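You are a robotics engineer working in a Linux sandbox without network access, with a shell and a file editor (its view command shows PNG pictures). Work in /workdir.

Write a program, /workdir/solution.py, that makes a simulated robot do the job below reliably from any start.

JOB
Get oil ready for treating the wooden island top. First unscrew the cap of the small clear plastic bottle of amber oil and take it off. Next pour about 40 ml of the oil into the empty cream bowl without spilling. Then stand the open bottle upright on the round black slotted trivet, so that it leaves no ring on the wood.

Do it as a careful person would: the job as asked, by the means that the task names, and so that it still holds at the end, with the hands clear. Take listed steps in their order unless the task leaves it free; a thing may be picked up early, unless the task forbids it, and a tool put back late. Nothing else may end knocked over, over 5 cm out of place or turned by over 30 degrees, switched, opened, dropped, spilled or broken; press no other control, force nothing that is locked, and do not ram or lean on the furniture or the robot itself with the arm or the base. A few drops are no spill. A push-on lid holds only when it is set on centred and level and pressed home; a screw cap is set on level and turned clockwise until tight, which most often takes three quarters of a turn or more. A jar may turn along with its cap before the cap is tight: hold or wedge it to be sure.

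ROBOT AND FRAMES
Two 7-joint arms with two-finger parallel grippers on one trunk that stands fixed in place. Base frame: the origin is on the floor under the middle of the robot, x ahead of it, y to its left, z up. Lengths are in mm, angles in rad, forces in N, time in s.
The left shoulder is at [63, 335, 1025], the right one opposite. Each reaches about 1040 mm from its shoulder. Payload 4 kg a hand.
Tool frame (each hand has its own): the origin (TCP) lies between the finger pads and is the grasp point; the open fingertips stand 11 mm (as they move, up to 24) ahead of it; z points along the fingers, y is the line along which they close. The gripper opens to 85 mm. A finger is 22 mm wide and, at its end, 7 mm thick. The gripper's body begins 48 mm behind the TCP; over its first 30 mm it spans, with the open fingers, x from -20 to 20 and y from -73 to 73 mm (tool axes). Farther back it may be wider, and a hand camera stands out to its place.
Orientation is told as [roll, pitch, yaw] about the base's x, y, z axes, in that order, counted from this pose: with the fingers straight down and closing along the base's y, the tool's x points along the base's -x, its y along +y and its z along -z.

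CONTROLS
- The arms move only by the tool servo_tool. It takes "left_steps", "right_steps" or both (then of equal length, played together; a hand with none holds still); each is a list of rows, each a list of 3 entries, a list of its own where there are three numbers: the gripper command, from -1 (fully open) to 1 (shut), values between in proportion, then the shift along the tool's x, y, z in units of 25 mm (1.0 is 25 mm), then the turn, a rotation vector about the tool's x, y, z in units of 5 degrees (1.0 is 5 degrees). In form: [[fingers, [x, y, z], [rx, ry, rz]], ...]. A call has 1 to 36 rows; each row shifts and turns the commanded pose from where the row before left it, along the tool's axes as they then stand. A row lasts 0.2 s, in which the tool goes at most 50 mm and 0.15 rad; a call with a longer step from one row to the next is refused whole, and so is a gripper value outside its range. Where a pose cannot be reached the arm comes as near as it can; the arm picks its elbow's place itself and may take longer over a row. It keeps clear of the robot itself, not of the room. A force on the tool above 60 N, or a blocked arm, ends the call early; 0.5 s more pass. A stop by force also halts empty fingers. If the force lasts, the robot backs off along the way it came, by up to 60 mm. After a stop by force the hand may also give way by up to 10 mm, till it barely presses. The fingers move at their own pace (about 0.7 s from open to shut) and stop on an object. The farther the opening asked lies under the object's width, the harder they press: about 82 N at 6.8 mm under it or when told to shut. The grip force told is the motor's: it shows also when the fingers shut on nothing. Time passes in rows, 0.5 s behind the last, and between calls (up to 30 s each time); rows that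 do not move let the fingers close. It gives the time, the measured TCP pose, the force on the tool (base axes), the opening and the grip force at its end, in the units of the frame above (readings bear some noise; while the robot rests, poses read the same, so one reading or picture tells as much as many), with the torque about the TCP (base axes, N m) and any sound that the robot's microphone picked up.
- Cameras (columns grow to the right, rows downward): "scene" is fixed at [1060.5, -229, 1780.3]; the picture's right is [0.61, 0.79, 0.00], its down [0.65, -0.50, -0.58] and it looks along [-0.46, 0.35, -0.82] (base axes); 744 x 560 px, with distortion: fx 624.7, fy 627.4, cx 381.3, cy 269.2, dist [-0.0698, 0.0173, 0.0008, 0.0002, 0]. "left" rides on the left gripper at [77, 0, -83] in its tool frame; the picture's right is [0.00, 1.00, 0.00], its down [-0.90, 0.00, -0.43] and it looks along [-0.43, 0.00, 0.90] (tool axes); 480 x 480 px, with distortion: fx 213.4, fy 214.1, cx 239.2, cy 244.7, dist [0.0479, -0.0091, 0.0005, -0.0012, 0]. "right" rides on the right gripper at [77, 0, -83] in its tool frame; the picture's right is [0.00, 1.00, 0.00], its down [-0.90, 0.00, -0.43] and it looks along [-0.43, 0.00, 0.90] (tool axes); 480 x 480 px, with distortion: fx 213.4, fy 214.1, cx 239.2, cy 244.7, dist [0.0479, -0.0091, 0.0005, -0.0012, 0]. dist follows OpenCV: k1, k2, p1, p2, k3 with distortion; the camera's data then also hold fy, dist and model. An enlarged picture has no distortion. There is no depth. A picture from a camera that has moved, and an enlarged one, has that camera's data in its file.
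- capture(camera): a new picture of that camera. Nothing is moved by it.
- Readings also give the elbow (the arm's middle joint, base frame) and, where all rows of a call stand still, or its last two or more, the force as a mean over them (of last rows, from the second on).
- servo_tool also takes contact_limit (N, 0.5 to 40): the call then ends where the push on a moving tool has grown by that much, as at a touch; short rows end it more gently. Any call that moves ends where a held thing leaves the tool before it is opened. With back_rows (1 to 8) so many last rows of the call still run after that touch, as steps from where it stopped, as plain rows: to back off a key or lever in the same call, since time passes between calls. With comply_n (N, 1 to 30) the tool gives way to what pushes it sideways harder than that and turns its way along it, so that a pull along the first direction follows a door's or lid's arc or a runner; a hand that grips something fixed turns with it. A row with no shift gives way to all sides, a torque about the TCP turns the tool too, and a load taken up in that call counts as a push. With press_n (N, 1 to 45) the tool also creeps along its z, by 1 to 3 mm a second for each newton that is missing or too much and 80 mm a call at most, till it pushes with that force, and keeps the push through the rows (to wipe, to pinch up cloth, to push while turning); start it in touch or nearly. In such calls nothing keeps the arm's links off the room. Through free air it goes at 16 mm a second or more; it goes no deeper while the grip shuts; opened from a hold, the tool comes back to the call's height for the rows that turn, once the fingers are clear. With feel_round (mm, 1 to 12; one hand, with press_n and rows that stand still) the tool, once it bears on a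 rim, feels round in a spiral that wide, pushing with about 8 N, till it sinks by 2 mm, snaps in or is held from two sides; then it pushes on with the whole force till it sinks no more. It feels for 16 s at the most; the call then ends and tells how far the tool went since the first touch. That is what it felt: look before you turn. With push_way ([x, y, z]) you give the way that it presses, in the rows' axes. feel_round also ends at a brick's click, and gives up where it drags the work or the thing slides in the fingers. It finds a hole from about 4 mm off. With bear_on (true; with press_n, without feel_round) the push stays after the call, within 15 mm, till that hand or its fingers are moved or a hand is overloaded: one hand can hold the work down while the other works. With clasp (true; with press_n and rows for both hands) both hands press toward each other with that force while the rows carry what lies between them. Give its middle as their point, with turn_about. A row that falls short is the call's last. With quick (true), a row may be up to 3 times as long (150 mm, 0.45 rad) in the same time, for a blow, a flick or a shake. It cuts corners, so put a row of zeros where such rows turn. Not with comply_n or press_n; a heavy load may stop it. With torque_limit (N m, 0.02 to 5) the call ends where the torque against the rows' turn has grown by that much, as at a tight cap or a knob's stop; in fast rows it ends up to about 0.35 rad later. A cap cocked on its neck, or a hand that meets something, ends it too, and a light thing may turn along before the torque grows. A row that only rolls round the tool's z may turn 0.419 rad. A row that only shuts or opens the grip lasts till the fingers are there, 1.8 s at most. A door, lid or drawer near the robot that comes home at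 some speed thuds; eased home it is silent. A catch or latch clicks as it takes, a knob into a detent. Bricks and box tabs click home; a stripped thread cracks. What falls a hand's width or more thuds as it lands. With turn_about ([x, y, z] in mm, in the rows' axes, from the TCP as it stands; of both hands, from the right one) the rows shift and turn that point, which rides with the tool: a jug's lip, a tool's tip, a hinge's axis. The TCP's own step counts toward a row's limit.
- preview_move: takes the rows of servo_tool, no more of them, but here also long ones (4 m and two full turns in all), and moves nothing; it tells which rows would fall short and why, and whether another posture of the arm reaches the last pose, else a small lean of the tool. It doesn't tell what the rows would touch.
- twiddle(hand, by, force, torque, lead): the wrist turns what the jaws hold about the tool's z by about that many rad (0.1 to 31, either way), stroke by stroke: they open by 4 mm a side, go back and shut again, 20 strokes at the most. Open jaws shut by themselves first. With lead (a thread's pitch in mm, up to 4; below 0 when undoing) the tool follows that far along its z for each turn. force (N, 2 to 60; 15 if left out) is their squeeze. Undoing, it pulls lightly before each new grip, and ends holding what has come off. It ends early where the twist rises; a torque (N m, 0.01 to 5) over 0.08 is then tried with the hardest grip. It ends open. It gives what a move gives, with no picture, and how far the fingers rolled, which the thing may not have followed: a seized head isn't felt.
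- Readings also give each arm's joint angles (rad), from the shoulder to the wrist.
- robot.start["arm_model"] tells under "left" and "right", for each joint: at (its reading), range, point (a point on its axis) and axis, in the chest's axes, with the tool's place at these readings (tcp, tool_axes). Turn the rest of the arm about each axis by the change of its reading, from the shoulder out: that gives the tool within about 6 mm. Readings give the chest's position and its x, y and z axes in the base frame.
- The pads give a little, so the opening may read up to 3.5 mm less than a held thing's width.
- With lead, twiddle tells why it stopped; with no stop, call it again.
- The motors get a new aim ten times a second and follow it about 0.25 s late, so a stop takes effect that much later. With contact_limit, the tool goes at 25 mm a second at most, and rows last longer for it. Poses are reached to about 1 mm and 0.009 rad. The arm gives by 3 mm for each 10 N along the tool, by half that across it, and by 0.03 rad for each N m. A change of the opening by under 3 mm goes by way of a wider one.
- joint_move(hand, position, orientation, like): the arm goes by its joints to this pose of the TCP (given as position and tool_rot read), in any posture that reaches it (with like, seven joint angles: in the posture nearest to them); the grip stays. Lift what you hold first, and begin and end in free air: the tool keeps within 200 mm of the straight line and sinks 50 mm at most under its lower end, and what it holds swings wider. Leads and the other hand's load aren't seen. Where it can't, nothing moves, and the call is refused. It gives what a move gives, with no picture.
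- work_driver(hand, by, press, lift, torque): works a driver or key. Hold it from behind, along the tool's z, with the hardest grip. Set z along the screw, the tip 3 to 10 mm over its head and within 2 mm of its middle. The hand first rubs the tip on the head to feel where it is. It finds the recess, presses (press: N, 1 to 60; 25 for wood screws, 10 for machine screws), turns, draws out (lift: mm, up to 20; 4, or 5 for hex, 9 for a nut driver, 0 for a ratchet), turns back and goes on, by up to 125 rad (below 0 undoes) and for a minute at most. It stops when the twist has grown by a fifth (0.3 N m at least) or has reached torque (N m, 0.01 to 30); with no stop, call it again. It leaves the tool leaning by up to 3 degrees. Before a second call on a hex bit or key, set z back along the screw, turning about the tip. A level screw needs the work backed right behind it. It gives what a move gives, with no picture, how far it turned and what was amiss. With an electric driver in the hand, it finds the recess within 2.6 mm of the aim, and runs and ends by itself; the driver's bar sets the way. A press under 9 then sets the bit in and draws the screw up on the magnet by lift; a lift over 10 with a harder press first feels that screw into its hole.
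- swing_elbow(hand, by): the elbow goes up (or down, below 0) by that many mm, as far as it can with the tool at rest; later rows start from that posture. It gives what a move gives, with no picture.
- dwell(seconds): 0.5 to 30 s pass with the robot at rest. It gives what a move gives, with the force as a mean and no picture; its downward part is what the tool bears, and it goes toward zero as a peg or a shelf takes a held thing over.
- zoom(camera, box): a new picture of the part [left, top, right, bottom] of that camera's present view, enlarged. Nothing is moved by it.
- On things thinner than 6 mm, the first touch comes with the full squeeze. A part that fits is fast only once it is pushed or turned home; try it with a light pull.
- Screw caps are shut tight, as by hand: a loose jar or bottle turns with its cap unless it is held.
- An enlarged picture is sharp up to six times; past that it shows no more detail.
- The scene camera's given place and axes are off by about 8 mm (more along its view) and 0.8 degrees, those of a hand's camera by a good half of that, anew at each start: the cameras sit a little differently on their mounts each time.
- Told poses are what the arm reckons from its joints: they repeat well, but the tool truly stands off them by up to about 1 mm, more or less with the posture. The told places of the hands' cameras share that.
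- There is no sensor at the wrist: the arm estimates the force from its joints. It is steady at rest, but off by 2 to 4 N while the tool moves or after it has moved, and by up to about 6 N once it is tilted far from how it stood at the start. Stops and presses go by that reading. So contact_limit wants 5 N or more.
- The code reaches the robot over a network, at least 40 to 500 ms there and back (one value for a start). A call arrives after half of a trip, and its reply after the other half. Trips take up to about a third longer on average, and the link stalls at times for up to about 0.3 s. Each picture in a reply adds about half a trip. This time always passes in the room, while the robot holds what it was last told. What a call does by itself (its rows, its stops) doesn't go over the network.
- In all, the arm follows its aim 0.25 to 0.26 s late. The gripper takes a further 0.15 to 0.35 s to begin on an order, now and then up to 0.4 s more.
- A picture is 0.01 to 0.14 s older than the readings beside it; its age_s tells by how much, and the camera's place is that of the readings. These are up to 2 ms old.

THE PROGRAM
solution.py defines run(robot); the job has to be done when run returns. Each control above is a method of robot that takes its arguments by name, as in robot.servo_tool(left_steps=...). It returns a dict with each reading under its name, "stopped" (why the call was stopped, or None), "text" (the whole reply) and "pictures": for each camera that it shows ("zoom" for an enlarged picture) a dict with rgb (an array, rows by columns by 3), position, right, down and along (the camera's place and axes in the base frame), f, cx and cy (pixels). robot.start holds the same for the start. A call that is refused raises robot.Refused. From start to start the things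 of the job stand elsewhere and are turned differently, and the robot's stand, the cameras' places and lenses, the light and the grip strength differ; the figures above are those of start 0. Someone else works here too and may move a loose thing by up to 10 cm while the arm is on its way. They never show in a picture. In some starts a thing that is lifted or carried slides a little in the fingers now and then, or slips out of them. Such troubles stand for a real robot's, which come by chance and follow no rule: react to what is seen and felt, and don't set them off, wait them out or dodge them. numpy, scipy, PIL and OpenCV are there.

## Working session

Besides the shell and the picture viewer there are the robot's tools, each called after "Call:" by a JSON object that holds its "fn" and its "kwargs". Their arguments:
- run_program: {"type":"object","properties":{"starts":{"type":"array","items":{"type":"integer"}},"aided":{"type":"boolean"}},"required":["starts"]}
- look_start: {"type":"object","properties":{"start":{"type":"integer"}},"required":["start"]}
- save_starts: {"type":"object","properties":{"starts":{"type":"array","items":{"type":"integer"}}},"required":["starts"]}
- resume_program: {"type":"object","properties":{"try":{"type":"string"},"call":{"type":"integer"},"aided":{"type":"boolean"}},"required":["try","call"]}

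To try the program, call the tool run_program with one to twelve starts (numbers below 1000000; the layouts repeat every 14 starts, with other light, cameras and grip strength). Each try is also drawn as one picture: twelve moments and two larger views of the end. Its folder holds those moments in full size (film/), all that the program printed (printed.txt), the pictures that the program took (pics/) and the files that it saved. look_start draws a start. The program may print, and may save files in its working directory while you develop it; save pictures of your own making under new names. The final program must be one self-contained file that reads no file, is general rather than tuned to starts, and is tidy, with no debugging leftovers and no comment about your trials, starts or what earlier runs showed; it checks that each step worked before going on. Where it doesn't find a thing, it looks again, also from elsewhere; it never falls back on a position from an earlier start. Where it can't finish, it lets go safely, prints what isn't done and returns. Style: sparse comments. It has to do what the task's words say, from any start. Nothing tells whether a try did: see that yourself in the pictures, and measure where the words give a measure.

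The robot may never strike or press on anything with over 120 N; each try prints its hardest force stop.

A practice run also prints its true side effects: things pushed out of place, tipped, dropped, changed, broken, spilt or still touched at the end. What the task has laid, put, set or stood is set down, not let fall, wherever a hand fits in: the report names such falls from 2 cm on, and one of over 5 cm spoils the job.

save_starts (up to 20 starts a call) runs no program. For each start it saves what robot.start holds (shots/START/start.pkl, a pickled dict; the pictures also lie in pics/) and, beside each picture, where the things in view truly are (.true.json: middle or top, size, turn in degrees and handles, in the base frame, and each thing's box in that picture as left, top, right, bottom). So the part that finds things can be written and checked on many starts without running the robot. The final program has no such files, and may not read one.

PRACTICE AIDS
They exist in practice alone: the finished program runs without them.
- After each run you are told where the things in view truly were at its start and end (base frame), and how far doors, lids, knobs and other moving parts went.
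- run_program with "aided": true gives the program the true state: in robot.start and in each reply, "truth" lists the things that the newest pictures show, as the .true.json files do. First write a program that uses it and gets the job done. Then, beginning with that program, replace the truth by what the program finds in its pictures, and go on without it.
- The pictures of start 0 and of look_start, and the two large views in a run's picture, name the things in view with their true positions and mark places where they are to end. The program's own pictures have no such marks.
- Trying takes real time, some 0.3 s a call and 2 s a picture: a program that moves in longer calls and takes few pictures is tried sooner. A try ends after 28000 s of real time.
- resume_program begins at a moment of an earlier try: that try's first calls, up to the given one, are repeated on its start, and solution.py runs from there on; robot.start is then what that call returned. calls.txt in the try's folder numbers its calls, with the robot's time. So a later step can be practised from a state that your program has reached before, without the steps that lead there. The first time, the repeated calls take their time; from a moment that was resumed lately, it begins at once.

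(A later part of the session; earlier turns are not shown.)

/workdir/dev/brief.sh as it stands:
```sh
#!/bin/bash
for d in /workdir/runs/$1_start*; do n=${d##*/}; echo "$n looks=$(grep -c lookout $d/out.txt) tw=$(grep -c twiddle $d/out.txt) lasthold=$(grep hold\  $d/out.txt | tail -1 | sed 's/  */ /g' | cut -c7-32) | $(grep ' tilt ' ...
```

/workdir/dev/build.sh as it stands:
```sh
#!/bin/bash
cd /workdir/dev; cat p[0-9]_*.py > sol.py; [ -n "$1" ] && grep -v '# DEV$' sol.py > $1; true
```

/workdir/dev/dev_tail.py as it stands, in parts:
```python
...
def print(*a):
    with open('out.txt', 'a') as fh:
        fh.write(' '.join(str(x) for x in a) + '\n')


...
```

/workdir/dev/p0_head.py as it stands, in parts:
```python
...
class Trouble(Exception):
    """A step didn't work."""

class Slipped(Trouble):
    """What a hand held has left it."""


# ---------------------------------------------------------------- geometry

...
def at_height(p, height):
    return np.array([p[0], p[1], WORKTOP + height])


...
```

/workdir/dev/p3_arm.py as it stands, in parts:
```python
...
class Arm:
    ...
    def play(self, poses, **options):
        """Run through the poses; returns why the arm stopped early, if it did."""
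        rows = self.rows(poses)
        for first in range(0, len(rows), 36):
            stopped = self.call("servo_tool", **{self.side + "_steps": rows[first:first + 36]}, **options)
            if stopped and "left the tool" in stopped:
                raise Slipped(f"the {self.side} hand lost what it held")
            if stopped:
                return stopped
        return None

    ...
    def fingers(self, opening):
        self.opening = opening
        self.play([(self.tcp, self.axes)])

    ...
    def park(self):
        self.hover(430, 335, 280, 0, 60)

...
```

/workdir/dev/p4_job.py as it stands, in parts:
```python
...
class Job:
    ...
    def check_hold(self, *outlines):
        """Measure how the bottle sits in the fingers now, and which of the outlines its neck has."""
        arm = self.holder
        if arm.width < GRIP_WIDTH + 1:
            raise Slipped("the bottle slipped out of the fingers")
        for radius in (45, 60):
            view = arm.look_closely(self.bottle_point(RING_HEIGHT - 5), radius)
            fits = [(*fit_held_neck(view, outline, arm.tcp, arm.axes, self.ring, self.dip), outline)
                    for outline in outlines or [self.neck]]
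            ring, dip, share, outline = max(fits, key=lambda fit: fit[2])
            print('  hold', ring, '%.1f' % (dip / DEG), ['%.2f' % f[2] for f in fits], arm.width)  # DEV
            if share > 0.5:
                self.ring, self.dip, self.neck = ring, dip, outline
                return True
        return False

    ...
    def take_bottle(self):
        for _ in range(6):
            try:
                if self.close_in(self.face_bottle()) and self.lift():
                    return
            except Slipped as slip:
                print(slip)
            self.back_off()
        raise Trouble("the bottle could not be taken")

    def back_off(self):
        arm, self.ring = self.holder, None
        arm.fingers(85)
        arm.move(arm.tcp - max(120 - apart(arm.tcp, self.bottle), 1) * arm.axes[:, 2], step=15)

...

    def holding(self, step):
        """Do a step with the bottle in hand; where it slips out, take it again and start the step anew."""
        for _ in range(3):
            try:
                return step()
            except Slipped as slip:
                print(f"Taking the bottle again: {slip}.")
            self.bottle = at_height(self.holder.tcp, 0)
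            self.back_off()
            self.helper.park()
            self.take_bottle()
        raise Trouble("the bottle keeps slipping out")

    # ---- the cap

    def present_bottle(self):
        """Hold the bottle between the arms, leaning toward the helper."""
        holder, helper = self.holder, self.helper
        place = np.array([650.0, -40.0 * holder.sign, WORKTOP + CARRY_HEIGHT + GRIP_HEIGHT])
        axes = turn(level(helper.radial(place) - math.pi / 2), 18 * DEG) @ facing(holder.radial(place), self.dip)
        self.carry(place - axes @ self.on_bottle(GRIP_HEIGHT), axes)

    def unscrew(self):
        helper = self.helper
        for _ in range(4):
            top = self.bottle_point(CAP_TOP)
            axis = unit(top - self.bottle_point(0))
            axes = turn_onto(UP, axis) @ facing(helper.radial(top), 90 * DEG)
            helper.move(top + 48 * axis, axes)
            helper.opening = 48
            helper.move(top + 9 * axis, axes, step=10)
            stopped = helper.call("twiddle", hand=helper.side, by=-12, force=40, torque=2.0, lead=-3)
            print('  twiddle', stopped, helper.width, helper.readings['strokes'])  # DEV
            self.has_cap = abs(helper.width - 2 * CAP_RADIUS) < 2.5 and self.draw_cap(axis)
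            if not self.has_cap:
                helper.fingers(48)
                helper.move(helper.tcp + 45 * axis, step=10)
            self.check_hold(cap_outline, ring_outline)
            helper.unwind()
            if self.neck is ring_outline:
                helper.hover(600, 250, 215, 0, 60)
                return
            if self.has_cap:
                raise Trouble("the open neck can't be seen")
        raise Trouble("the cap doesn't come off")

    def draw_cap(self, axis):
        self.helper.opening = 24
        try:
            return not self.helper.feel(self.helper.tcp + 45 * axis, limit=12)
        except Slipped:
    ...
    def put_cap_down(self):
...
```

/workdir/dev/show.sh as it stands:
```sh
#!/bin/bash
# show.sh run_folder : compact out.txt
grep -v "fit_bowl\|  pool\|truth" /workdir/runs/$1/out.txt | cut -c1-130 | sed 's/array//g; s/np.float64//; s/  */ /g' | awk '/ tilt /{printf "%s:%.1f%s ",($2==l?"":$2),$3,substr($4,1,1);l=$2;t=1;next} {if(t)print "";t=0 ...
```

Call:
{"fn": "run_program", "kwargs": {"starts": [135,149,122,123,124,125,126,127,128,129,131,132]}}

```text
start 135: the program ran to its end; ended at 248 s after 108 calls; force stops 0; side effects: none; picture: runs/021_start135/film.png
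truly, at the start (base frame, mm): block oil bottle middle [500.0, -2.0, 989.0], turned -169.0 degrees; prep bowl middle [746.0, 212.0, 949.0], turned 35.0 degrees; trivet top [661.0, -223.0, 933.0], turned -67.0 degrees; lid middle [500.0, -2.0, 1058.0], turned -169.0 degrees; wooden spoon middle [481.0, -430.0, 923.0], turned 92.0 degrees; trivet middle [661.0, -223.0, 924.0], turned -67.0 degrees
truly, at the end (base frame, mm): block oil bottle middle [663.0, -221.0, 1007.0], turned -148.0 degrees; prep bowl middle [746.0, 212.0, 949.0], turned 35.0 degrees; trivet top [661.0, -223.0, 933.0], turned -67.0 degrees; lid middle [632.0, -36.0, 923.0], turned 51.0 degrees; trivet middle [661.0, -223.0, 924.0], turned -67.0 degrees; wooden spoon middle [481.0, -430.0, 923.0], turned 92.0 degrees; turner middle [511.0, -652.0, 1063.0], turned 90.0 degrees; egg middle [815.0, -9.0, 943.0], turned -132.0 degrees; egg bowl middle [811.0, 10.0, 949.0], turned 0.0 degrees; slotted spoon middle [490.0, -669.0, 1061.0], turned 97.0 degrees; wooden spatula middle [535.0, -678.0, 1051.0], turned 78.0 degrees; egg middle [815.0, 34.0, 944.0], turned -160.0 degrees; kitchen scale middle [701.0, -500.0, 924.0], turned 90.0 degrees; kitchen scale tare button middle [787.0, -445.0, 934.0], slid to -0.0 (shut 0.0, open 2.0); utensil crock middle [511.0, -710.0, 988.0], turned 0.0 degrees; rice cup middle [940.0, -170.0, 965.0], turned 0.0 degrees
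truly, parts that move: gadget drawer slides from 0 (shut) to 470 (open) mm: 0 at the start, 0 to 0 on the way, 0 at the end; kitchen scale tare button slides from 0 (shut) to 2 (open) mm: -0 at the start, -0 to -0 on the way, -0 at the end

start 149: the program ran to its end; ended at 241 s after 104 calls; force stops 0; side effects: none; picture: runs/021_start149/film.png
truly, at the start (base frame, mm): block oil bottle middle [500.0, -2.0, 989.0], turned -169.0 degrees; prep bowl middle [746.0, 212.0, 949.0], turned 35.0 degrees; trivet top [661.0, -223.0, 933.0], turned -67.0 degrees; lid middle [500.0, -2.0, 1058.0], turned -169.0 degrees; wooden spoon middle [481.0, -430.0, 923.0], turned 92.0 degrees; trivet middle [661.0, -223.0, 924.0], turned -67.0 degrees
truly, at the end (base frame, mm): block oil bottle middle [666.0, -220.0, 1007.0], turned -144.0 degrees; prep bowl middle [746.0, 212.0, 949.0], turned 35.0 degrees; trivet top [661.0, -223.0, 933.0], turned -67.0 degrees; lid middle [632.0, -20.0, 923.0], turned 56.0 degrees; trivet middle [661.0, -223.0, 924.0], turned -67.0 degrees; wooden spoon middle [481.0, -430.0, 923.0], turned 92.0 degrees; egg middle [815.0, -9.0, 943.0], turned -132.0 degrees; egg bowl middle [811.0, 10.0, 949.0], turned 0.0 degrees; turner middle [511.0, -652.0, 1063.0], turned 90.0 degrees; egg middle [815.0, 34.0, 944.0], turned -160.0 degrees; slotted spoon middle [490.0, -669.0, 1061.0], turned 97.0 degrees; wooden spatula middle [535.0, -678.0, 1051.0], turned 78.0 degrees; kitchen scale middle [701.0, -500.0, 924.0], turned 90.0 degrees; kitchen scale tare button middle [787.0, -445.0, 934.0], slid to -0.0 (shut 0.0, open 2.0); rice cup middle [940.0, -170.0, 965.0], turned 0.0 degrees; utensil crock middle [511.0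, -710.0, 988.0], turned 0.0 degrees
truly, parts that move: gadget drawer slides from 0 (shut) to 470 (open) mm: 0 at the start, 0 to 0 on the way, 0 at the end; kitchen scale tare button slides from 0 (shut) to 2 (open) mm: -0 at the start, -0 to -0 on the way, -0 at the end

start 122: the program ran to its end; ended at 239 s after 116 calls; force stops 0; side effects: none; picture: runs/021_start122/film.png
truly, at the start (base frame, mm): block oil bottle middle [682.0, 154.0, 989.0], turned -47.0 degrees; prep bowl middle [692.0, 314.0, 949.0], turned -48.0 degrees; trivet top [740.0, -76.0, 933.0], turned 80.0 degrees; lid middle [682.0, 154.0, 1058.0], turned -47.0 degrees
truly, at the end (base frame, mm): block oil bottle middle [742.0, -83.0, 1007.0], turned -77.0 degrees; prep bowl middle [692.0, 314.0, 949.0], turned -48.0 degrees; trivet top [740.0, -76.0, 933.0], turned 80.0 degrees; trivet middle [740.0, -76.0, 924.0], turned 80.0 degrees; lid middle [628.0, -375.0, 923.0], turned 67.0 degrees; wooden spoon middle [680.0, -367.0, 923.0], turned 92.0 degrees; gadget drawer middle [806.0, 96.0, 769.0], slid to 0.0 (shut 0.0, open 470.0); egg middle [1014.0, 54.0, 943.0], turned -132.0 degrees; egg bowl middle [1010.0, 73.0, 949.0], turned 0.0 degrees
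truly, parts that move: gadget drawer slides from 0 (shut) to 470 (open) mm: 0 at the start, 0 to 0 on the way, 0 at the end; kitchen scale tare button slides from 0 (shut) to 2 (open) mm: -0 at the start, -0 to -0 on the way, -0 at the end

start 123: the program ran to its end; ended at 248 s after 121 calls; force stops 0; side effects: none; picture: runs/021_start123/film.png
truly, at the start (base frame, mm): block oil bottle middle [634.0, -63.0, 989.0], turned 89.0 degrees; prep bowl middle [916.0, 249.0, 949.0], turned 163.0 degrees; trivet top [789.0, -28.0, 933.0], turned 83.0 degrees; lid middle [634.0, -63.0, 1058.0], turned 89.0 degrees
truly, at the end (base frame, mm): block oil bottle middle [790.0, -26.0, 1007.0], turned 96.0 degrees; prep bowl middle [916.0, 249.0, 949.0], turned 163.0 degrees; trivet top [789.0, -28.0, 933.0], turned 83.0 degrees; trivet middle [789.0, -28.0, 924.0], turned 83.0 degrees; lid middle [709.0, -200.0, 923.0], turned -106.0 degrees; wooden spoon middle [745.0, -430.0, 923.0], turned 92.0 degrees; gadget drawer middle [806.0, 96.0, 769.0], slid to 0.0 (shut 0.0, open 470.0)
truly, parts that move: gadget drawer slides from 0 (shut) to 470 (open) mm: 0 at the start, 0 to 0 on the way, 0 at the end; cloth drawer slides from 0 (shut) to 470 (open) mm: 0 at the start, 0 to 0 on the way, 0 at the end

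start 124: the program ran to its end; ended at 218 s after 108 calls; force stops 0; side effects: none; picture: runs/021_start124/film.png
truly, at the start (base frame, mm): block oil bottle middle [693.0, -14.0, 989.0], turned 105.0 degrees; prep bowl middle [792.0, 234.0, 949.0], turned 170.0 degrees; trivet top [778.0, -250.0, 933.0], turned -14.0 degrees; lid middle [693.0, -14.0, 1058.0], turned 105.0 degrees
truly, at the end (base frame, mm): block oil bottle middle [781.0, -254.0, 1007.0], turned 95.0 degrees; prep bowl middle [792.0, 234.0, 949.0], turned 170.0 degrees; trivet top [778.0, -250.0, 933.0], turned -14.0 degrees; lid middle [676.0, -91.0, 923.0], turned -80.0 degrees; trivet middle [778.0, -250.0, 924.0], turned -14.0 degrees; wooden spoon middle [614.0, -430.0, 923.0], turned 92.0 degrees; turner middle [644.0, -652.0, 1063.0], turned 90.0 degrees; slotted spoon middle [623.0, -669.0, 1061.0], turned 97.0 degrees; wooden spatula middle [668.0, -678.0, 1051.0], turned 78.0 degrees; kitchen scale middle [834.0, -500.0, 924.0], turned 90.0 degrees; egg middle [948.0, -9.0, 943.0], turned -132.0 degrees; egg bowl middle [944.0, 10.0, 949.0], turned 0.0 degrees; egg middle [948.0, 34.0, 944.0], turned -160.0 degrees; utensil crock middle [644.0, -710.0, 988.0], turned 0.0 degrees; kitchen scale tare button middle [920.0, -445.0, 934.0], slid to -0.0 (shut 0.0, open 2.0)
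truly, parts that move: gadget drawer slides from 0 (shut) to 470 (open) mm: 0 at the start, 0 to 0 on the way, 0 at the end; kitchen scale tare button slides from 0 (shut) to 2 (open) mm: -0 at the start, -0 to -0 on the way, -0 at the end; cloth drawer slides from 0 (shut) to 470 (open) mm: 0 at the start, 0 to 0 on the way, 0 at the end

start 125: the program ran to its end; ended at 238 s after 104 calls; force stops 0; side effects: none; picture: runs/021_start125/film.png
truly, at the start (base frame, mm): block oil bottle middle [834.0, 206.0, 989.0], turned -63.0 degrees; prep bowl middle [670.0, 338.0, 949.0], turned -39.0 degrees; trivet top [780.0, -33.0, 933.0], turned 78.0 degrees; trivet middle [780.0, -33.0, 924.0], turned 78.0 degrees; wooden spoon middle [680.0, -311.0, 923.0], turned 92.0 degrees
truly, at the end (base frame, mm): block oil bottle middle [781.0, -35.0, 1007.0], turned -102.0 degrees; prep bowl middle [670.0, 338.0, 949.0], turned -39.0 degrees; trivet top [780.0, -33.0, 933.0], turned 77.0 degrees; lid middle [640.0, -51.0, 923.0], turned 73.0 degrees; trivet middle [780.0, -33.0, 924.0], turned 77.0 degrees; wooden spoon middle [680.0, -311.0, 923.0], turned 92.0 degrees; gadget drawer middle [806.0, 146.0, 769.0], slid to 0.0 (shut 0.0, open 470.0); egg middle [1014.0, 110.0, 943.0], turned -132.0 degrees; kitchen scale middle [900.0, -381.0, 924.0], turned 90.0 degrees; egg bowl middle [1010.0, 129.0, 949.0], turned 0.0 degrees; egg middle [1014.0, 153.0, 944.0], turned -160.0 degrees
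truly, parts that move: gadget drawer slides from 0 (shut) to 470 (open) mm: 0 at the start, 0 to 0 on the way, 0 at the end; kitchen scale tare button slides from 0 (shut) to 2 (open) mm: -0 at the start, -0 to -0 on the way, -0 at the end

start 126: the program ran to its end; ended at 206 s after 108 calls; force stops 0; side effects: none; picture: runs/021_start126/film.png
truly, at the start (base frame, mm): block oil bottle middle [705.0, 40.0, 989.0], turned 25.0 degrees; prep bowl middle [792.0, 242.0, 949.0], turned 68.0 degrees; trivet top [817.0, -116.0, 933.0], turned -90.0 degrees; lid middle [705.0, 40.0, 1058.0], turned 25.0 degrees
truly, at the end (base frame, mm): block oil bottle middle [817.0, -112.0, 1007.0], turned 17.0 degrees; prep bowl middle [792.0, 242.0, 949.0], turned 68.0 degrees; trivet top [817.0, -116.0, 933.0], turned -90.0 degrees; trivet middle [817.0, -116.0, 924.0], turned -90.0 degrees; lid middle [688.0, -376.0, 923.0], turned 165.0 degrees; wooden spoon middle [780.0, -380.0, 923.0], turned 92.0 degrees; turner middle [810.0, -602.0, 1063.0], turned 90.0 degrees; slotted spoon middle [789.0, -619.0, 1061.0], turned 97.0 degrees; wooden spatula middle [834.0, -628.0, 1051.0], turned 78.0 degrees; gadget drawer middle [806.0, 146.0, 769.0], slid to 0.0 (shut 0.0, open 470.0)
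truly, parts that move: gadget drawer slides from 0 (shut) to 470 (open) mm: 0 at the start, 0 to 0 on the way, 0 at the end; cloth drawer slides from 0 (shut) to 470 (open) mm: 0 at the start, 0 to 0 on the way, 0 at the end; kitchen scale tare button slides from 0 (shut) to 2 (open) mm: -0 at the start, -0 to -0 on the way, -0 at the end

start 127: the program ran to its end; ended at 263 s after 109 calls; force stops 0; side effects: none; picture: runs/021_start127/film.png
truly, at the start (base frame, mm): block oil bottle middle [791.0, 75.0, 989.0], turned 22.0 degrees; prep bowl middle [742.0, 266.0, 949.0], turned 129.0 degrees; trivet top [829.0, -95.0, 933.0], turned 172.0 degrees
truly, at the end (base frame, mm): block oil bottle middle [831.0, -98.0, 1007.0], turned 15.0 degrees; prep bowl middle [742.0, 266.0, 949.0], turned 129.0 degrees; trivet top [829.0, -95.0, 933.0], turned 172.0 degrees; trivet middle [829.0, -95.0, 924.0], turned 172.0 degrees; lid middle [711.0, -244.0, 923.0], turned 170.0 degrees; wooden spoon middle [777.0, -430.0, 923.0], turned 92.0 degrees
truly, parts that move: gadget drawer slides from 0 (shut) to 470 (open) mm: 0 at the start, 0 to 0 on the way, 0 at the end; kitchen scale tare button slides from 0 (shut) to 2 (open) mm: -0 at the start, -0 to -0 on the way, -0 at the end

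start 128: the program ran to its end; ended at 237 s after 102 calls; force stops 0; side effects: none; picture: runs/021_start128/film.png
truly, at the start (base frame, mm): block oil bottle middle [865.0, -81.0, 989.0], turned 175.0 degrees; prep bowl middle [758.0, 234.0, 949.0], turned 123.0 degrees; trivet top [836.0, -236.0, 933.0], turned -16.0 degrees
truly, at the end (base frame, mm): block oil bottle middle [836.0, -234.0, 1007.0], turned 159.0 degrees; prep bowl middle [758.0, 234.0, 949.0], turned 123.0 degrees; trivet top [836.0, -236.0, 933.0], turned -16.0 degrees; lid middle [684.0, -112.0, 923.0], turned -13.0 degrees; trivet middle [836.0, -236.0, 924.0], turned -16.0 degrees; wooden spoon middle [680.0, -399.0, 923.0], turned 92.0 degrees; turner middle [710.0, -621.0, 1063.0], turned 90.0 degrees; slotted spoon middle [689.0, -638.0, 1061.0], turned 97.0 degrees; wooden spatula middle [734.0, -647.0, 1051.0], turned 78.0 degrees; kitchen scale middle [900.0, -469.0, 924.0], turned 90.0 degrees; utensil crock middle [710.0, -679.0, 988.0], turned 0.0 degrees; egg middle [1014.0, 22.0, 943.0], turned -132.0 degrees; egg bowl middle [1010.0, 41.0, 949.0], turned 0.0 degrees; egg middle [1014.0, 65.0, 944.0], turned -160.0 degrees; kitchen scale tare button middle [986.0, -414.0, 934.0], slid to -0.0 (shut 0.0, open 2.0)
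truly, parts that move: gadget drawer slides from 0 (shut) to 470 (open) mm: 0 at the start, 0 to 0 on the way, 0 at the end; kitchen scale tare button slides from 0 (shut) to 2 (open) mm: -0 at the start, -0 to -0 on the way, -0 at the end

start 129: the program ran to its end; ended at 284 s after 130 calls; force stops 0; side effects: none; picture: runs/021_start129/film.png
truly, at the start (base frame, mm): block oil bottle middle [653.0, 59.0, 989.0], turned 127.0 degrees; prep bowl middle [807.0, 292.0, 949.0], turned 112.0 degrees; trivet top [864.0, -102.0, 933.0], turned -43.0 degrees; lid middle [653.0, 59.0, 1058.0], turned 127.0 degrees
truly, at the end (base frame, mm): block oil bottle middle [868.0, -103.0, 1007.0], turned 136.0 degrees; prep bowl middle [807.0, 292.0, 949.0], turned 112.0 degrees; trivet top [864.0, -102.0, 933.0], turned -43.0 degrees; lid middle [683.0, -96.0, 923.0], turned -57.0 degrees; trivet middle [864.0, -102.0, 924.0], turned -43.0 degrees; wooden spoon middle [768.0, -430.0, 923.0], turned 92.0 degrees; gadget drawer middle [806.0, 96.0, 769.0], slid to 0.0 (shut 0.0, open 470.0); egg bowl middle [1098.0, 10.0, 949.0], turned 0.0 degrees; egg middle [1102.0, -9.0, 943.0], turned -132.0 degrees; egg middle [1102.0, 34.0, 944.0], turned -160.0 degrees; turner middle [798.0, -652.0, 1063.0], turned 90.0 degrees; slotted spoon middle [777.0, -669.0, 1061.0], turned 97.0 degrees
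truly, parts that move: gadget drawer slides from 0 (shut) to 470 (open) mm: 0 at the start, 0 to 0 on the way, 0 at the end; kitchen scale tare button slides from 0 (shut) to 2 (open) mm: -0 at the start, -0 to -0 on the way, -0 at the end

start 131: the program ran to its end; ended at 239 s after 120 calls; force stops 0; side effects: none; picture: runs/021_start131/film.png
truly, at the start (base frame, mm): block oil bottle middle [758.0, -54.0, 989.0], turned 84.0 degrees; prep bowl middle [685.0, 187.0, 949.0], turned 126.0 degrees; trivet top [940.0, -305.0, 933.0], turned -179.0 degrees; lid middle [758.0, -54.0, 1058.0], turned 84.0 degrees
truly, at the end (base frame, mm): block oil bottle middle [941.0, -304.0, 1007.0], turned 77.0 degrees; prep bowl middle [685.0, 187.0, 949.0], turned 126.0 degrees; trivet top [940.0, -305.0, 933.0], turned -179.0 degrees; wooden spoon middle [739.0, -430.0, 923.0], turned 92.0 degrees; trivet middle [940.0, -305.0, 924.0], turned -179.0 degrees; kitchen scale middle [959.0, -500.0, 924.0], turned 90.0 degrees; egg middle [1073.0, -9.0, 943.0], turned -132.0 degrees; egg bowl middle [1069.0, 10.0, 949.0], turned 0.0 degrees; kitchen scale tare button middle [1045.0, -445.0, 934.0], slid to -0.0 (shut 0.0, open 2.0); egg middle [1073.0, 34.0, 944.0], turned -160.0 degrees; turner middle [769.0, -652.0, 1063.0], turned 90.0 degrees; wooden spatula middle [793.0, -678.0, 1051.0], turned 78.0 degrees; slotted spoon middle [748.0, -669.0, 1061.0], turned 97.0 degrees; utensil crock middle [769.0, -710.0, 988.0], turned 0.0 degrees
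truly, parts that move: gadget drawer slides from 0 (shut) to 470 (open) mm: 0 at the start, 0 to 0 on the way, 0 at the end; kitchen scale tare button slides from 0 (shut) to 2 (open) mm: -0 at the start, -0 to -0 on the way, -0 at the end; cloth drawer slides from 0 (shut) to 470 (open) mm: 0 at the start, 0 to 0 on the way, 0 at the end

start 132: the program ran to its end; ended at 241 s after 114 calls; force stops 0; side effects: none; picture: runs/021_start132/film.png
truly, at the start (base frame, mm): block oil bottle middle [660.0, 202.0, 989.0], turned -129.0 degrees; prep bowl middle [853.0, 378.0, 949.0], turned 57.0 degrees; trivet top [674.0, -98.0, 933.0], turned 73.0 degrees; lid middle [660.0, 202.0, 1058.0], turned -129.0 degrees; trivet middle [674.0, -98.0, 924.0], turned 73.0 degrees; wooden spoon middle [639.0, -380.0, 923.0], turned 92.0 degrees
truly, at the end (base frame, mm): block oil bottle middle [678.0, -97.0, 1007.0], turned -110.0 degrees; prep bowl middle [853.0, 378.0, 949.0], turned 57.0 degrees; trivet top [674.0, -98.0, 933.0], turned 73.0 degrees; trivet middle [674.0, -98.0, 924.0], turned 73.0 degrees; wooden spoon middle [639.0, -380.0, 923.0], turned 92.0 degrees; lid middle [720.0, -284.0, 923.0], turned 38.0 degrees
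truly, parts that move: gadget drawer slides from 0 (shut) to 470 (open) mm: 0 at the start, 0 to 0 on the way, 0 at the end; kitchen scale tare button slides from 0 (shut) to 2 (open) mm: -0 at the start, -0 to -0 on the way, -0 at the end; cloth drawer slides from 0 (shut) to 470 (open) mm: 0 at the start, 0 to 0 on the way, 0 at the end
```

```bash
cd /workdir/dev; ./brief.sh 021; grep -H "cap spot" ../runs/021*/out.txt | cut -c9-100; grep -h "  down" ../runs/021*/out.txt | tr '\n' ' '; ./show.sh 021_start129 | head -30
```

```text
021_start122 looks=1 tw=1 lasthold=[ 64.2 -0.5 -13.7] 11.5 [' | 82.62:15.9(7) 84.63:31.1(5) 85.61:39.0(4)  | 
021_start123 looks=1 tw=1 lasthold=[ 62.7 1. -13.4] 11.9 ['0. | 82.60:14.2(4) 84.61:36.1(6) 85.02:36.7(3) 85.49:42.5(4)  | 
021_start124 looks=1 tw=1 lasthold=[ 58.2 -0.7 -15.8] 13.0 [' | 82.62:8.0(3) 85.19:34.0(4) 85.77:41.5(5)  | 
021_start125 looks=1 tw=1 lasthold=[ 63.8 -0.1 -12. ] 11.5 [' | 82.76:8.4(3) 84.83:32.5(4) 85.44:37.9(3)  | 
021_start126 looks=1 tw=1 lasthold=[ 63.3 1.4 -13.8] 13.1 ['0 | 82.62:9.7(4) 84.92:31.2(3) 85.85:41.8(5)  | 
021_start127 looks=1 tw=1 lasthold=[ 63. -0.9 -13.4] 10.6 ['0 | 82.51:9.5(4) 84.74:27.3(4) 86.09:38.1(3)  | 
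021_start128 looks=1 tw=1 lasthold=[ 62. 2. -11.8] 12.8 ['0.8 | 82.76:19.6(5) 84.97:38.1(5)  | 
021_start129 looks=2 tw=1 lasthold=[ 48.7 0.1 -19.6] 15.0 ['0 | 82.44:8.3(3) 84.60:33.1(5) 85.32:36.0(3) 85.89:38.5(3)  | 
021_start131 looks=1 tw=1 lasthold=[ 55.4 1.3 -17.3] 14.3 ['0 | 82.85:14.6(4) 84.65:34.1(6) 85.28:35.0(3) 85.74:40.5(4)  | 
021_start132 looks=1 tw=1 lasthold=[ 60.8 1.2 -14. ] 10.7 ['0 | 82.65:10.6(3) 84.78:33.3(5) 85.40:36.2(3) 86.13:41.3(3)  | 
021_start135 looks=1 tw=1 lasthold=[ 49. 0.9 -19.2] 15.4 ['0. | 82.43:9.9(4) 84.63:29.7(4) 85.81:40.5(4)  | 
021_start149 looks=1 tw=1 lasthold=[ 61.5 1.5 -17.4] 14.6 ['0 | 82.84:14.9(4) 84.99:33.1(3) 85.59:39.1(3)  | 
021_start122/out.txt:  cap spot [ 628. -376.  915.] True [ 627.8 -375.3  938.6]
021_start123/out.txt:  cap spot [ 708. -200.  915.] True [ 708.5 -200.1  938.7]
021_start124/out.txt:  cap spot [676. -92. 915.] True [675.9 -91.4 938. ]
021_start125/out.txt:  cap spot [640. -52. 915.] True [640.5 -52.1 939.8]
021_start126/out.txt:  cap spot [ 688. -376.  915.] True [ 688.2 -375.6  940. ]
021_start127/out.txt:  cap spot [ 712. -244.  915.] True [ 711.8 -243.8  940.6]
021_start128/out.txt:  cap spot [ 684. -112.  915.] True [ 683.8 -111.5  938.6]
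021_start129/out.txt:  cap spot [ 680. -100.  915.] True [680.1 -99.7 939. ]
021_start131/out.txt:  cap spot [692. 380. 915.] True [692.5 379.8 940.6]
021_start132/out.txt:  cap spot [ 720. -284.  915.] True [ 719.8 -283.7  938.7]
021_start135/out.txt:  cap spot [632. -36. 915.] True [632.5 -36.  938.8]
021_start149/out.txt:  cap spot [632. -20. 915.] True [632.7 -19.8 940.6]
  down True [-0.1  0.2  0.1]   down True [ 0.5 -0.3 -0.4]   down True [ 0.1  0.4 -0.4]   down True [-0.  -0.4 -0. ]   down True [-0.8  0.  -0.8]   down True [0.7 0.5 0.2]   down True [ 0.3 -0.3 -0.4]   down True [ 0.2 -0.6 -0.4]   down True [-0.2  0.7 -0.8]   down True [-0.5  0.1 -1.2]   down True [ 0.4  0.1 -1. ]   down True [ 0.4 -0.3 -0.8] holder left [648. 60. 915.] [800. 288. 915.] [ 860. -100. 915.] [([-4.5, 1.3, 3.8]), ([-12.2, 3.2, 11. ])]
 lookout [652. 60. 915.] -45 -25 [800. 284. 915.]
 cap [652.1 60.7 915.9] 0.88
 cap [654.5 57.6 913.8] 0.72
 cap [652.7 59.5 913.8] 0.83
 cap [653.5 57.8 913.9] 0.63
 cap [652.7 59.1 914.3] 0.86
 hold [34.1 1.2 -6.7] 11.7 ['0.78'] 52.1
 lookout [656. 60. 915.] -45 -25 [800. 284. 915.]
 cap [653.3 63.2 916.4] 0.84
 cap [655.5 59.8 913.6] 0.84
 cap [654. 60.7 914.1] 0.82
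 cap [653.7 60.7 914.4] 0.82
 cap [653.6 60.5 914.3] 0.80
 hold [ 63.1 1.1 -13.2] 12.9 ['0.84'] 51.7
 hold [ 62.3 0.7 -12.9] 12.9 ['0.87'] 51.7
 hold [ 56.8 0.5 -15.4] 13.4 ['0.89'] 51.7
 twiddle it has come off its thread and is still held 29.3 3
 hold [ 56.5 0.6 -15.2] 13.3 ['0.34', '0.91'] 51.7
 hold [ 51.9 0.1 -18.2] 13.8 ['0.80'] 51.7
 cap spot [ 680. -100. 915.] True [680.1 -99.7 939. ]
 found cream bowl [808. 292. 915.]
 hold [ 51.5 -0. -18.2] 13.8 ['0.79'] 51.7
 hold [ 52.1 0.9 -18.5] 14.2 ['0.90'] 51.7
 hold [ 51.5 0.8 -17.7] 14.1 ['0.93'] 51.7
78.24:0.0F 
 hold [ 51.9 0.8 -18.3] 14.6 ['0.79'] 51.7
80.09:0.0F 
 hold [ 51.3 1.1 -17.8] 14.9 ['0.75'] 51.7
82.44:7.6T :8.3T :8.3T 
```

View /workdir/runs/021_start122/film.png

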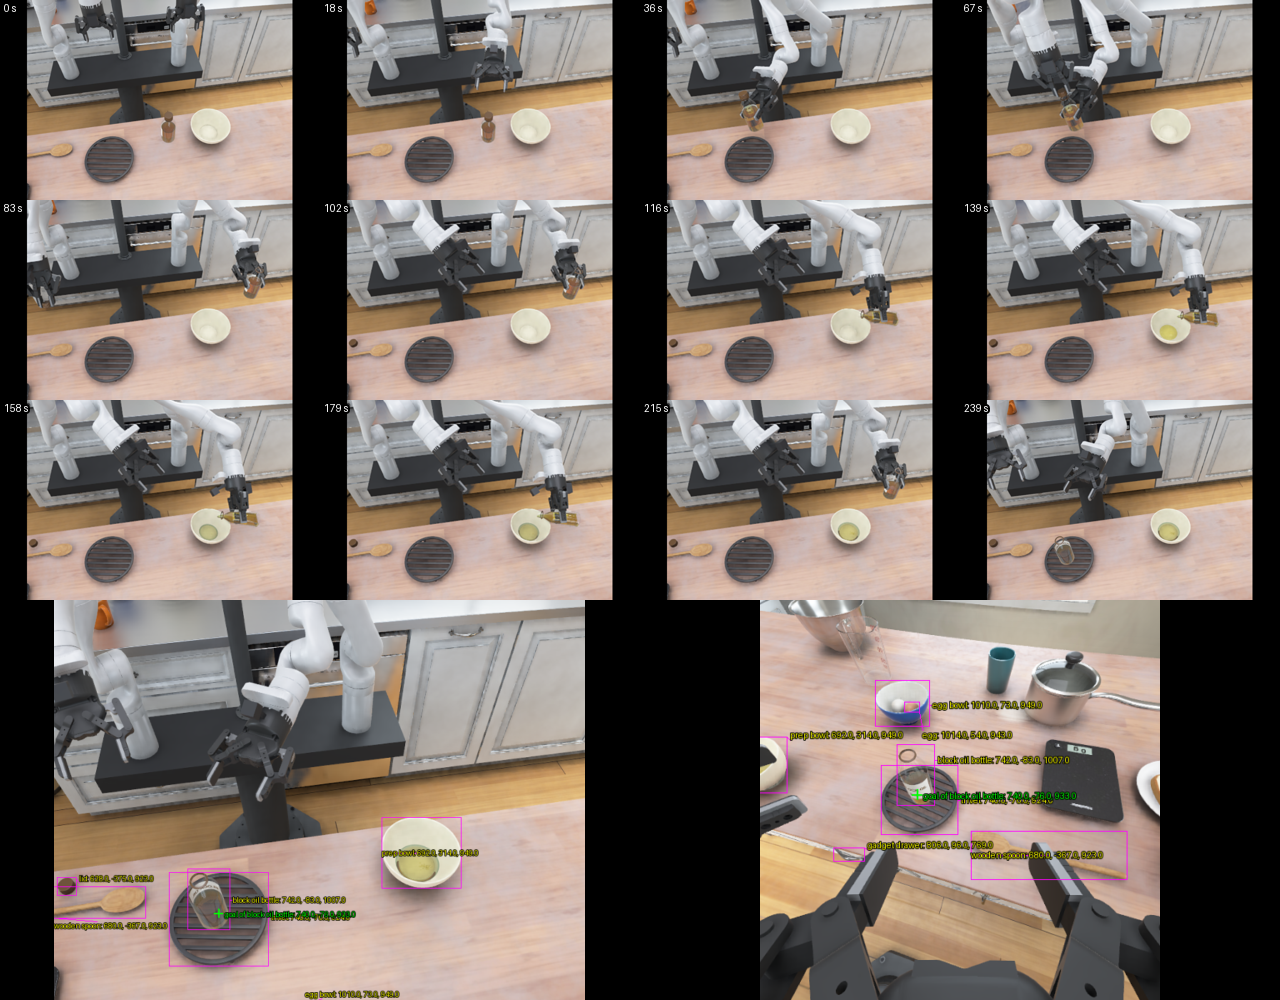

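```bash
cd /workdir/dev; python3 - <<'E'
h=open('p0_head.py').read()
h=h.replace('''class Slipped(Trouble):
    """What a hand held has left it."""
''','''class Slipped(Trouble):
    def __init__(self, arm):
        super().__init__(f"the {arm.side} hand lost what it held")
        self.arm = arm
''')
open('p0_head.py','w').write(h)
a=open('p3_arm.py').read()
a=a.replace('raise Slipped(f"the {self.side} hand lost what it held")','raise Slipped(self)')
open('p3_arm.py','w').write(a)
s=open('p4_job.py').read()
s=s.replace('raise Slipped("the bottle slipped out of the fingers")','raise Slipped(arm)')
s=s.replace('''            except Slipped as slip:
                print(slip)
            self.back_off()''','''            except Slipped as slip:
                print(f"Taking the bottle again: {slip}.")
            self.back_off()''')
old=s[s.index("    def holding(self, step):"):s.index("    # ---- the cap")]
new='''    def holding(self, step):
        """Do a step with the bottle in hand; where it slips out, take it again and start the step anew."""
        for _ in range(3):
            try:
                return step()
            except Slipped as slip:
                print(f"Starting the step anew: {slip}.")
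                if slip.arm is self.helper:
                    self.has_cap = False
                    continue
            self.bottle = at_height(self.holder.tcp, 0)
            self.back_off()
            self.helper.park()
            self.take_bottle()
        raise Trouble("the bottle keeps slipping out")

'''
s=s.replace(old,new)
s=s.replace('''        try:
            if self.has_cap:
                self.put_cap_down()
        except Slipped:
            self.has_cap = False
            print("The cap slipped out of the fingers.")
        self.helper.opening = 85
''','''        if self.has_cap:
            self.put_cap_down()
        else:
            print("The cap is off, but it fell instead of being set down.")
        self.helper.opening = 85
''')
open('p4_job.py','w').write(s)
E
grep -n "open_bottle" -A16 p4_job.py | sed -n 1,18p
```

```text
327:    def open_bottle(self):
328-        if self.neck is cap_outline:
329-            self.present_bottle()
330-            if self.slide() > MOST_SLIDE:
331-                self.regrip()
332-                self.present_bottle()
333-            self.unscrew()
334-        self.step_aside()
335-        if self.has_cap:
336-            self.put_cap_down()
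337-        else:
338-            print("The cap is off, but it fell instead of being set down.")
339-        self.helper.opening = 85
340-        self.helper.park()
341-
342-    # ---- pouring
343-
--
```

```bash
cd /workdir/dev; ./build.sh ../solution.py; python3 kin.py | grep -v "q6 1.[0-9] $"; cd ..; python3 -c "import solution"; wc -l solution.py; grep -n "DEV\|print(" solution.py; awk 'length>120' solution.py; cp solution.py dev/final_a.py
```

```text
1075 solution.py
756:                print(f"Taking the bottle again: {slip}.")
776:                print(f"Starting the step anew: {slip}.")
877:            print("The cap is off, but it fell instead of being set down.")
1068:        print(f"Stopped: {trouble}. Not done: {'; '.join(name for name, _ in steps)}.")
1073:                print(f"While letting go: {further}.")
1075:        print(f"Done: the cap is off, {job.poured:.0f} ml are in the bowl and the bottle stands on the trivet.")
```

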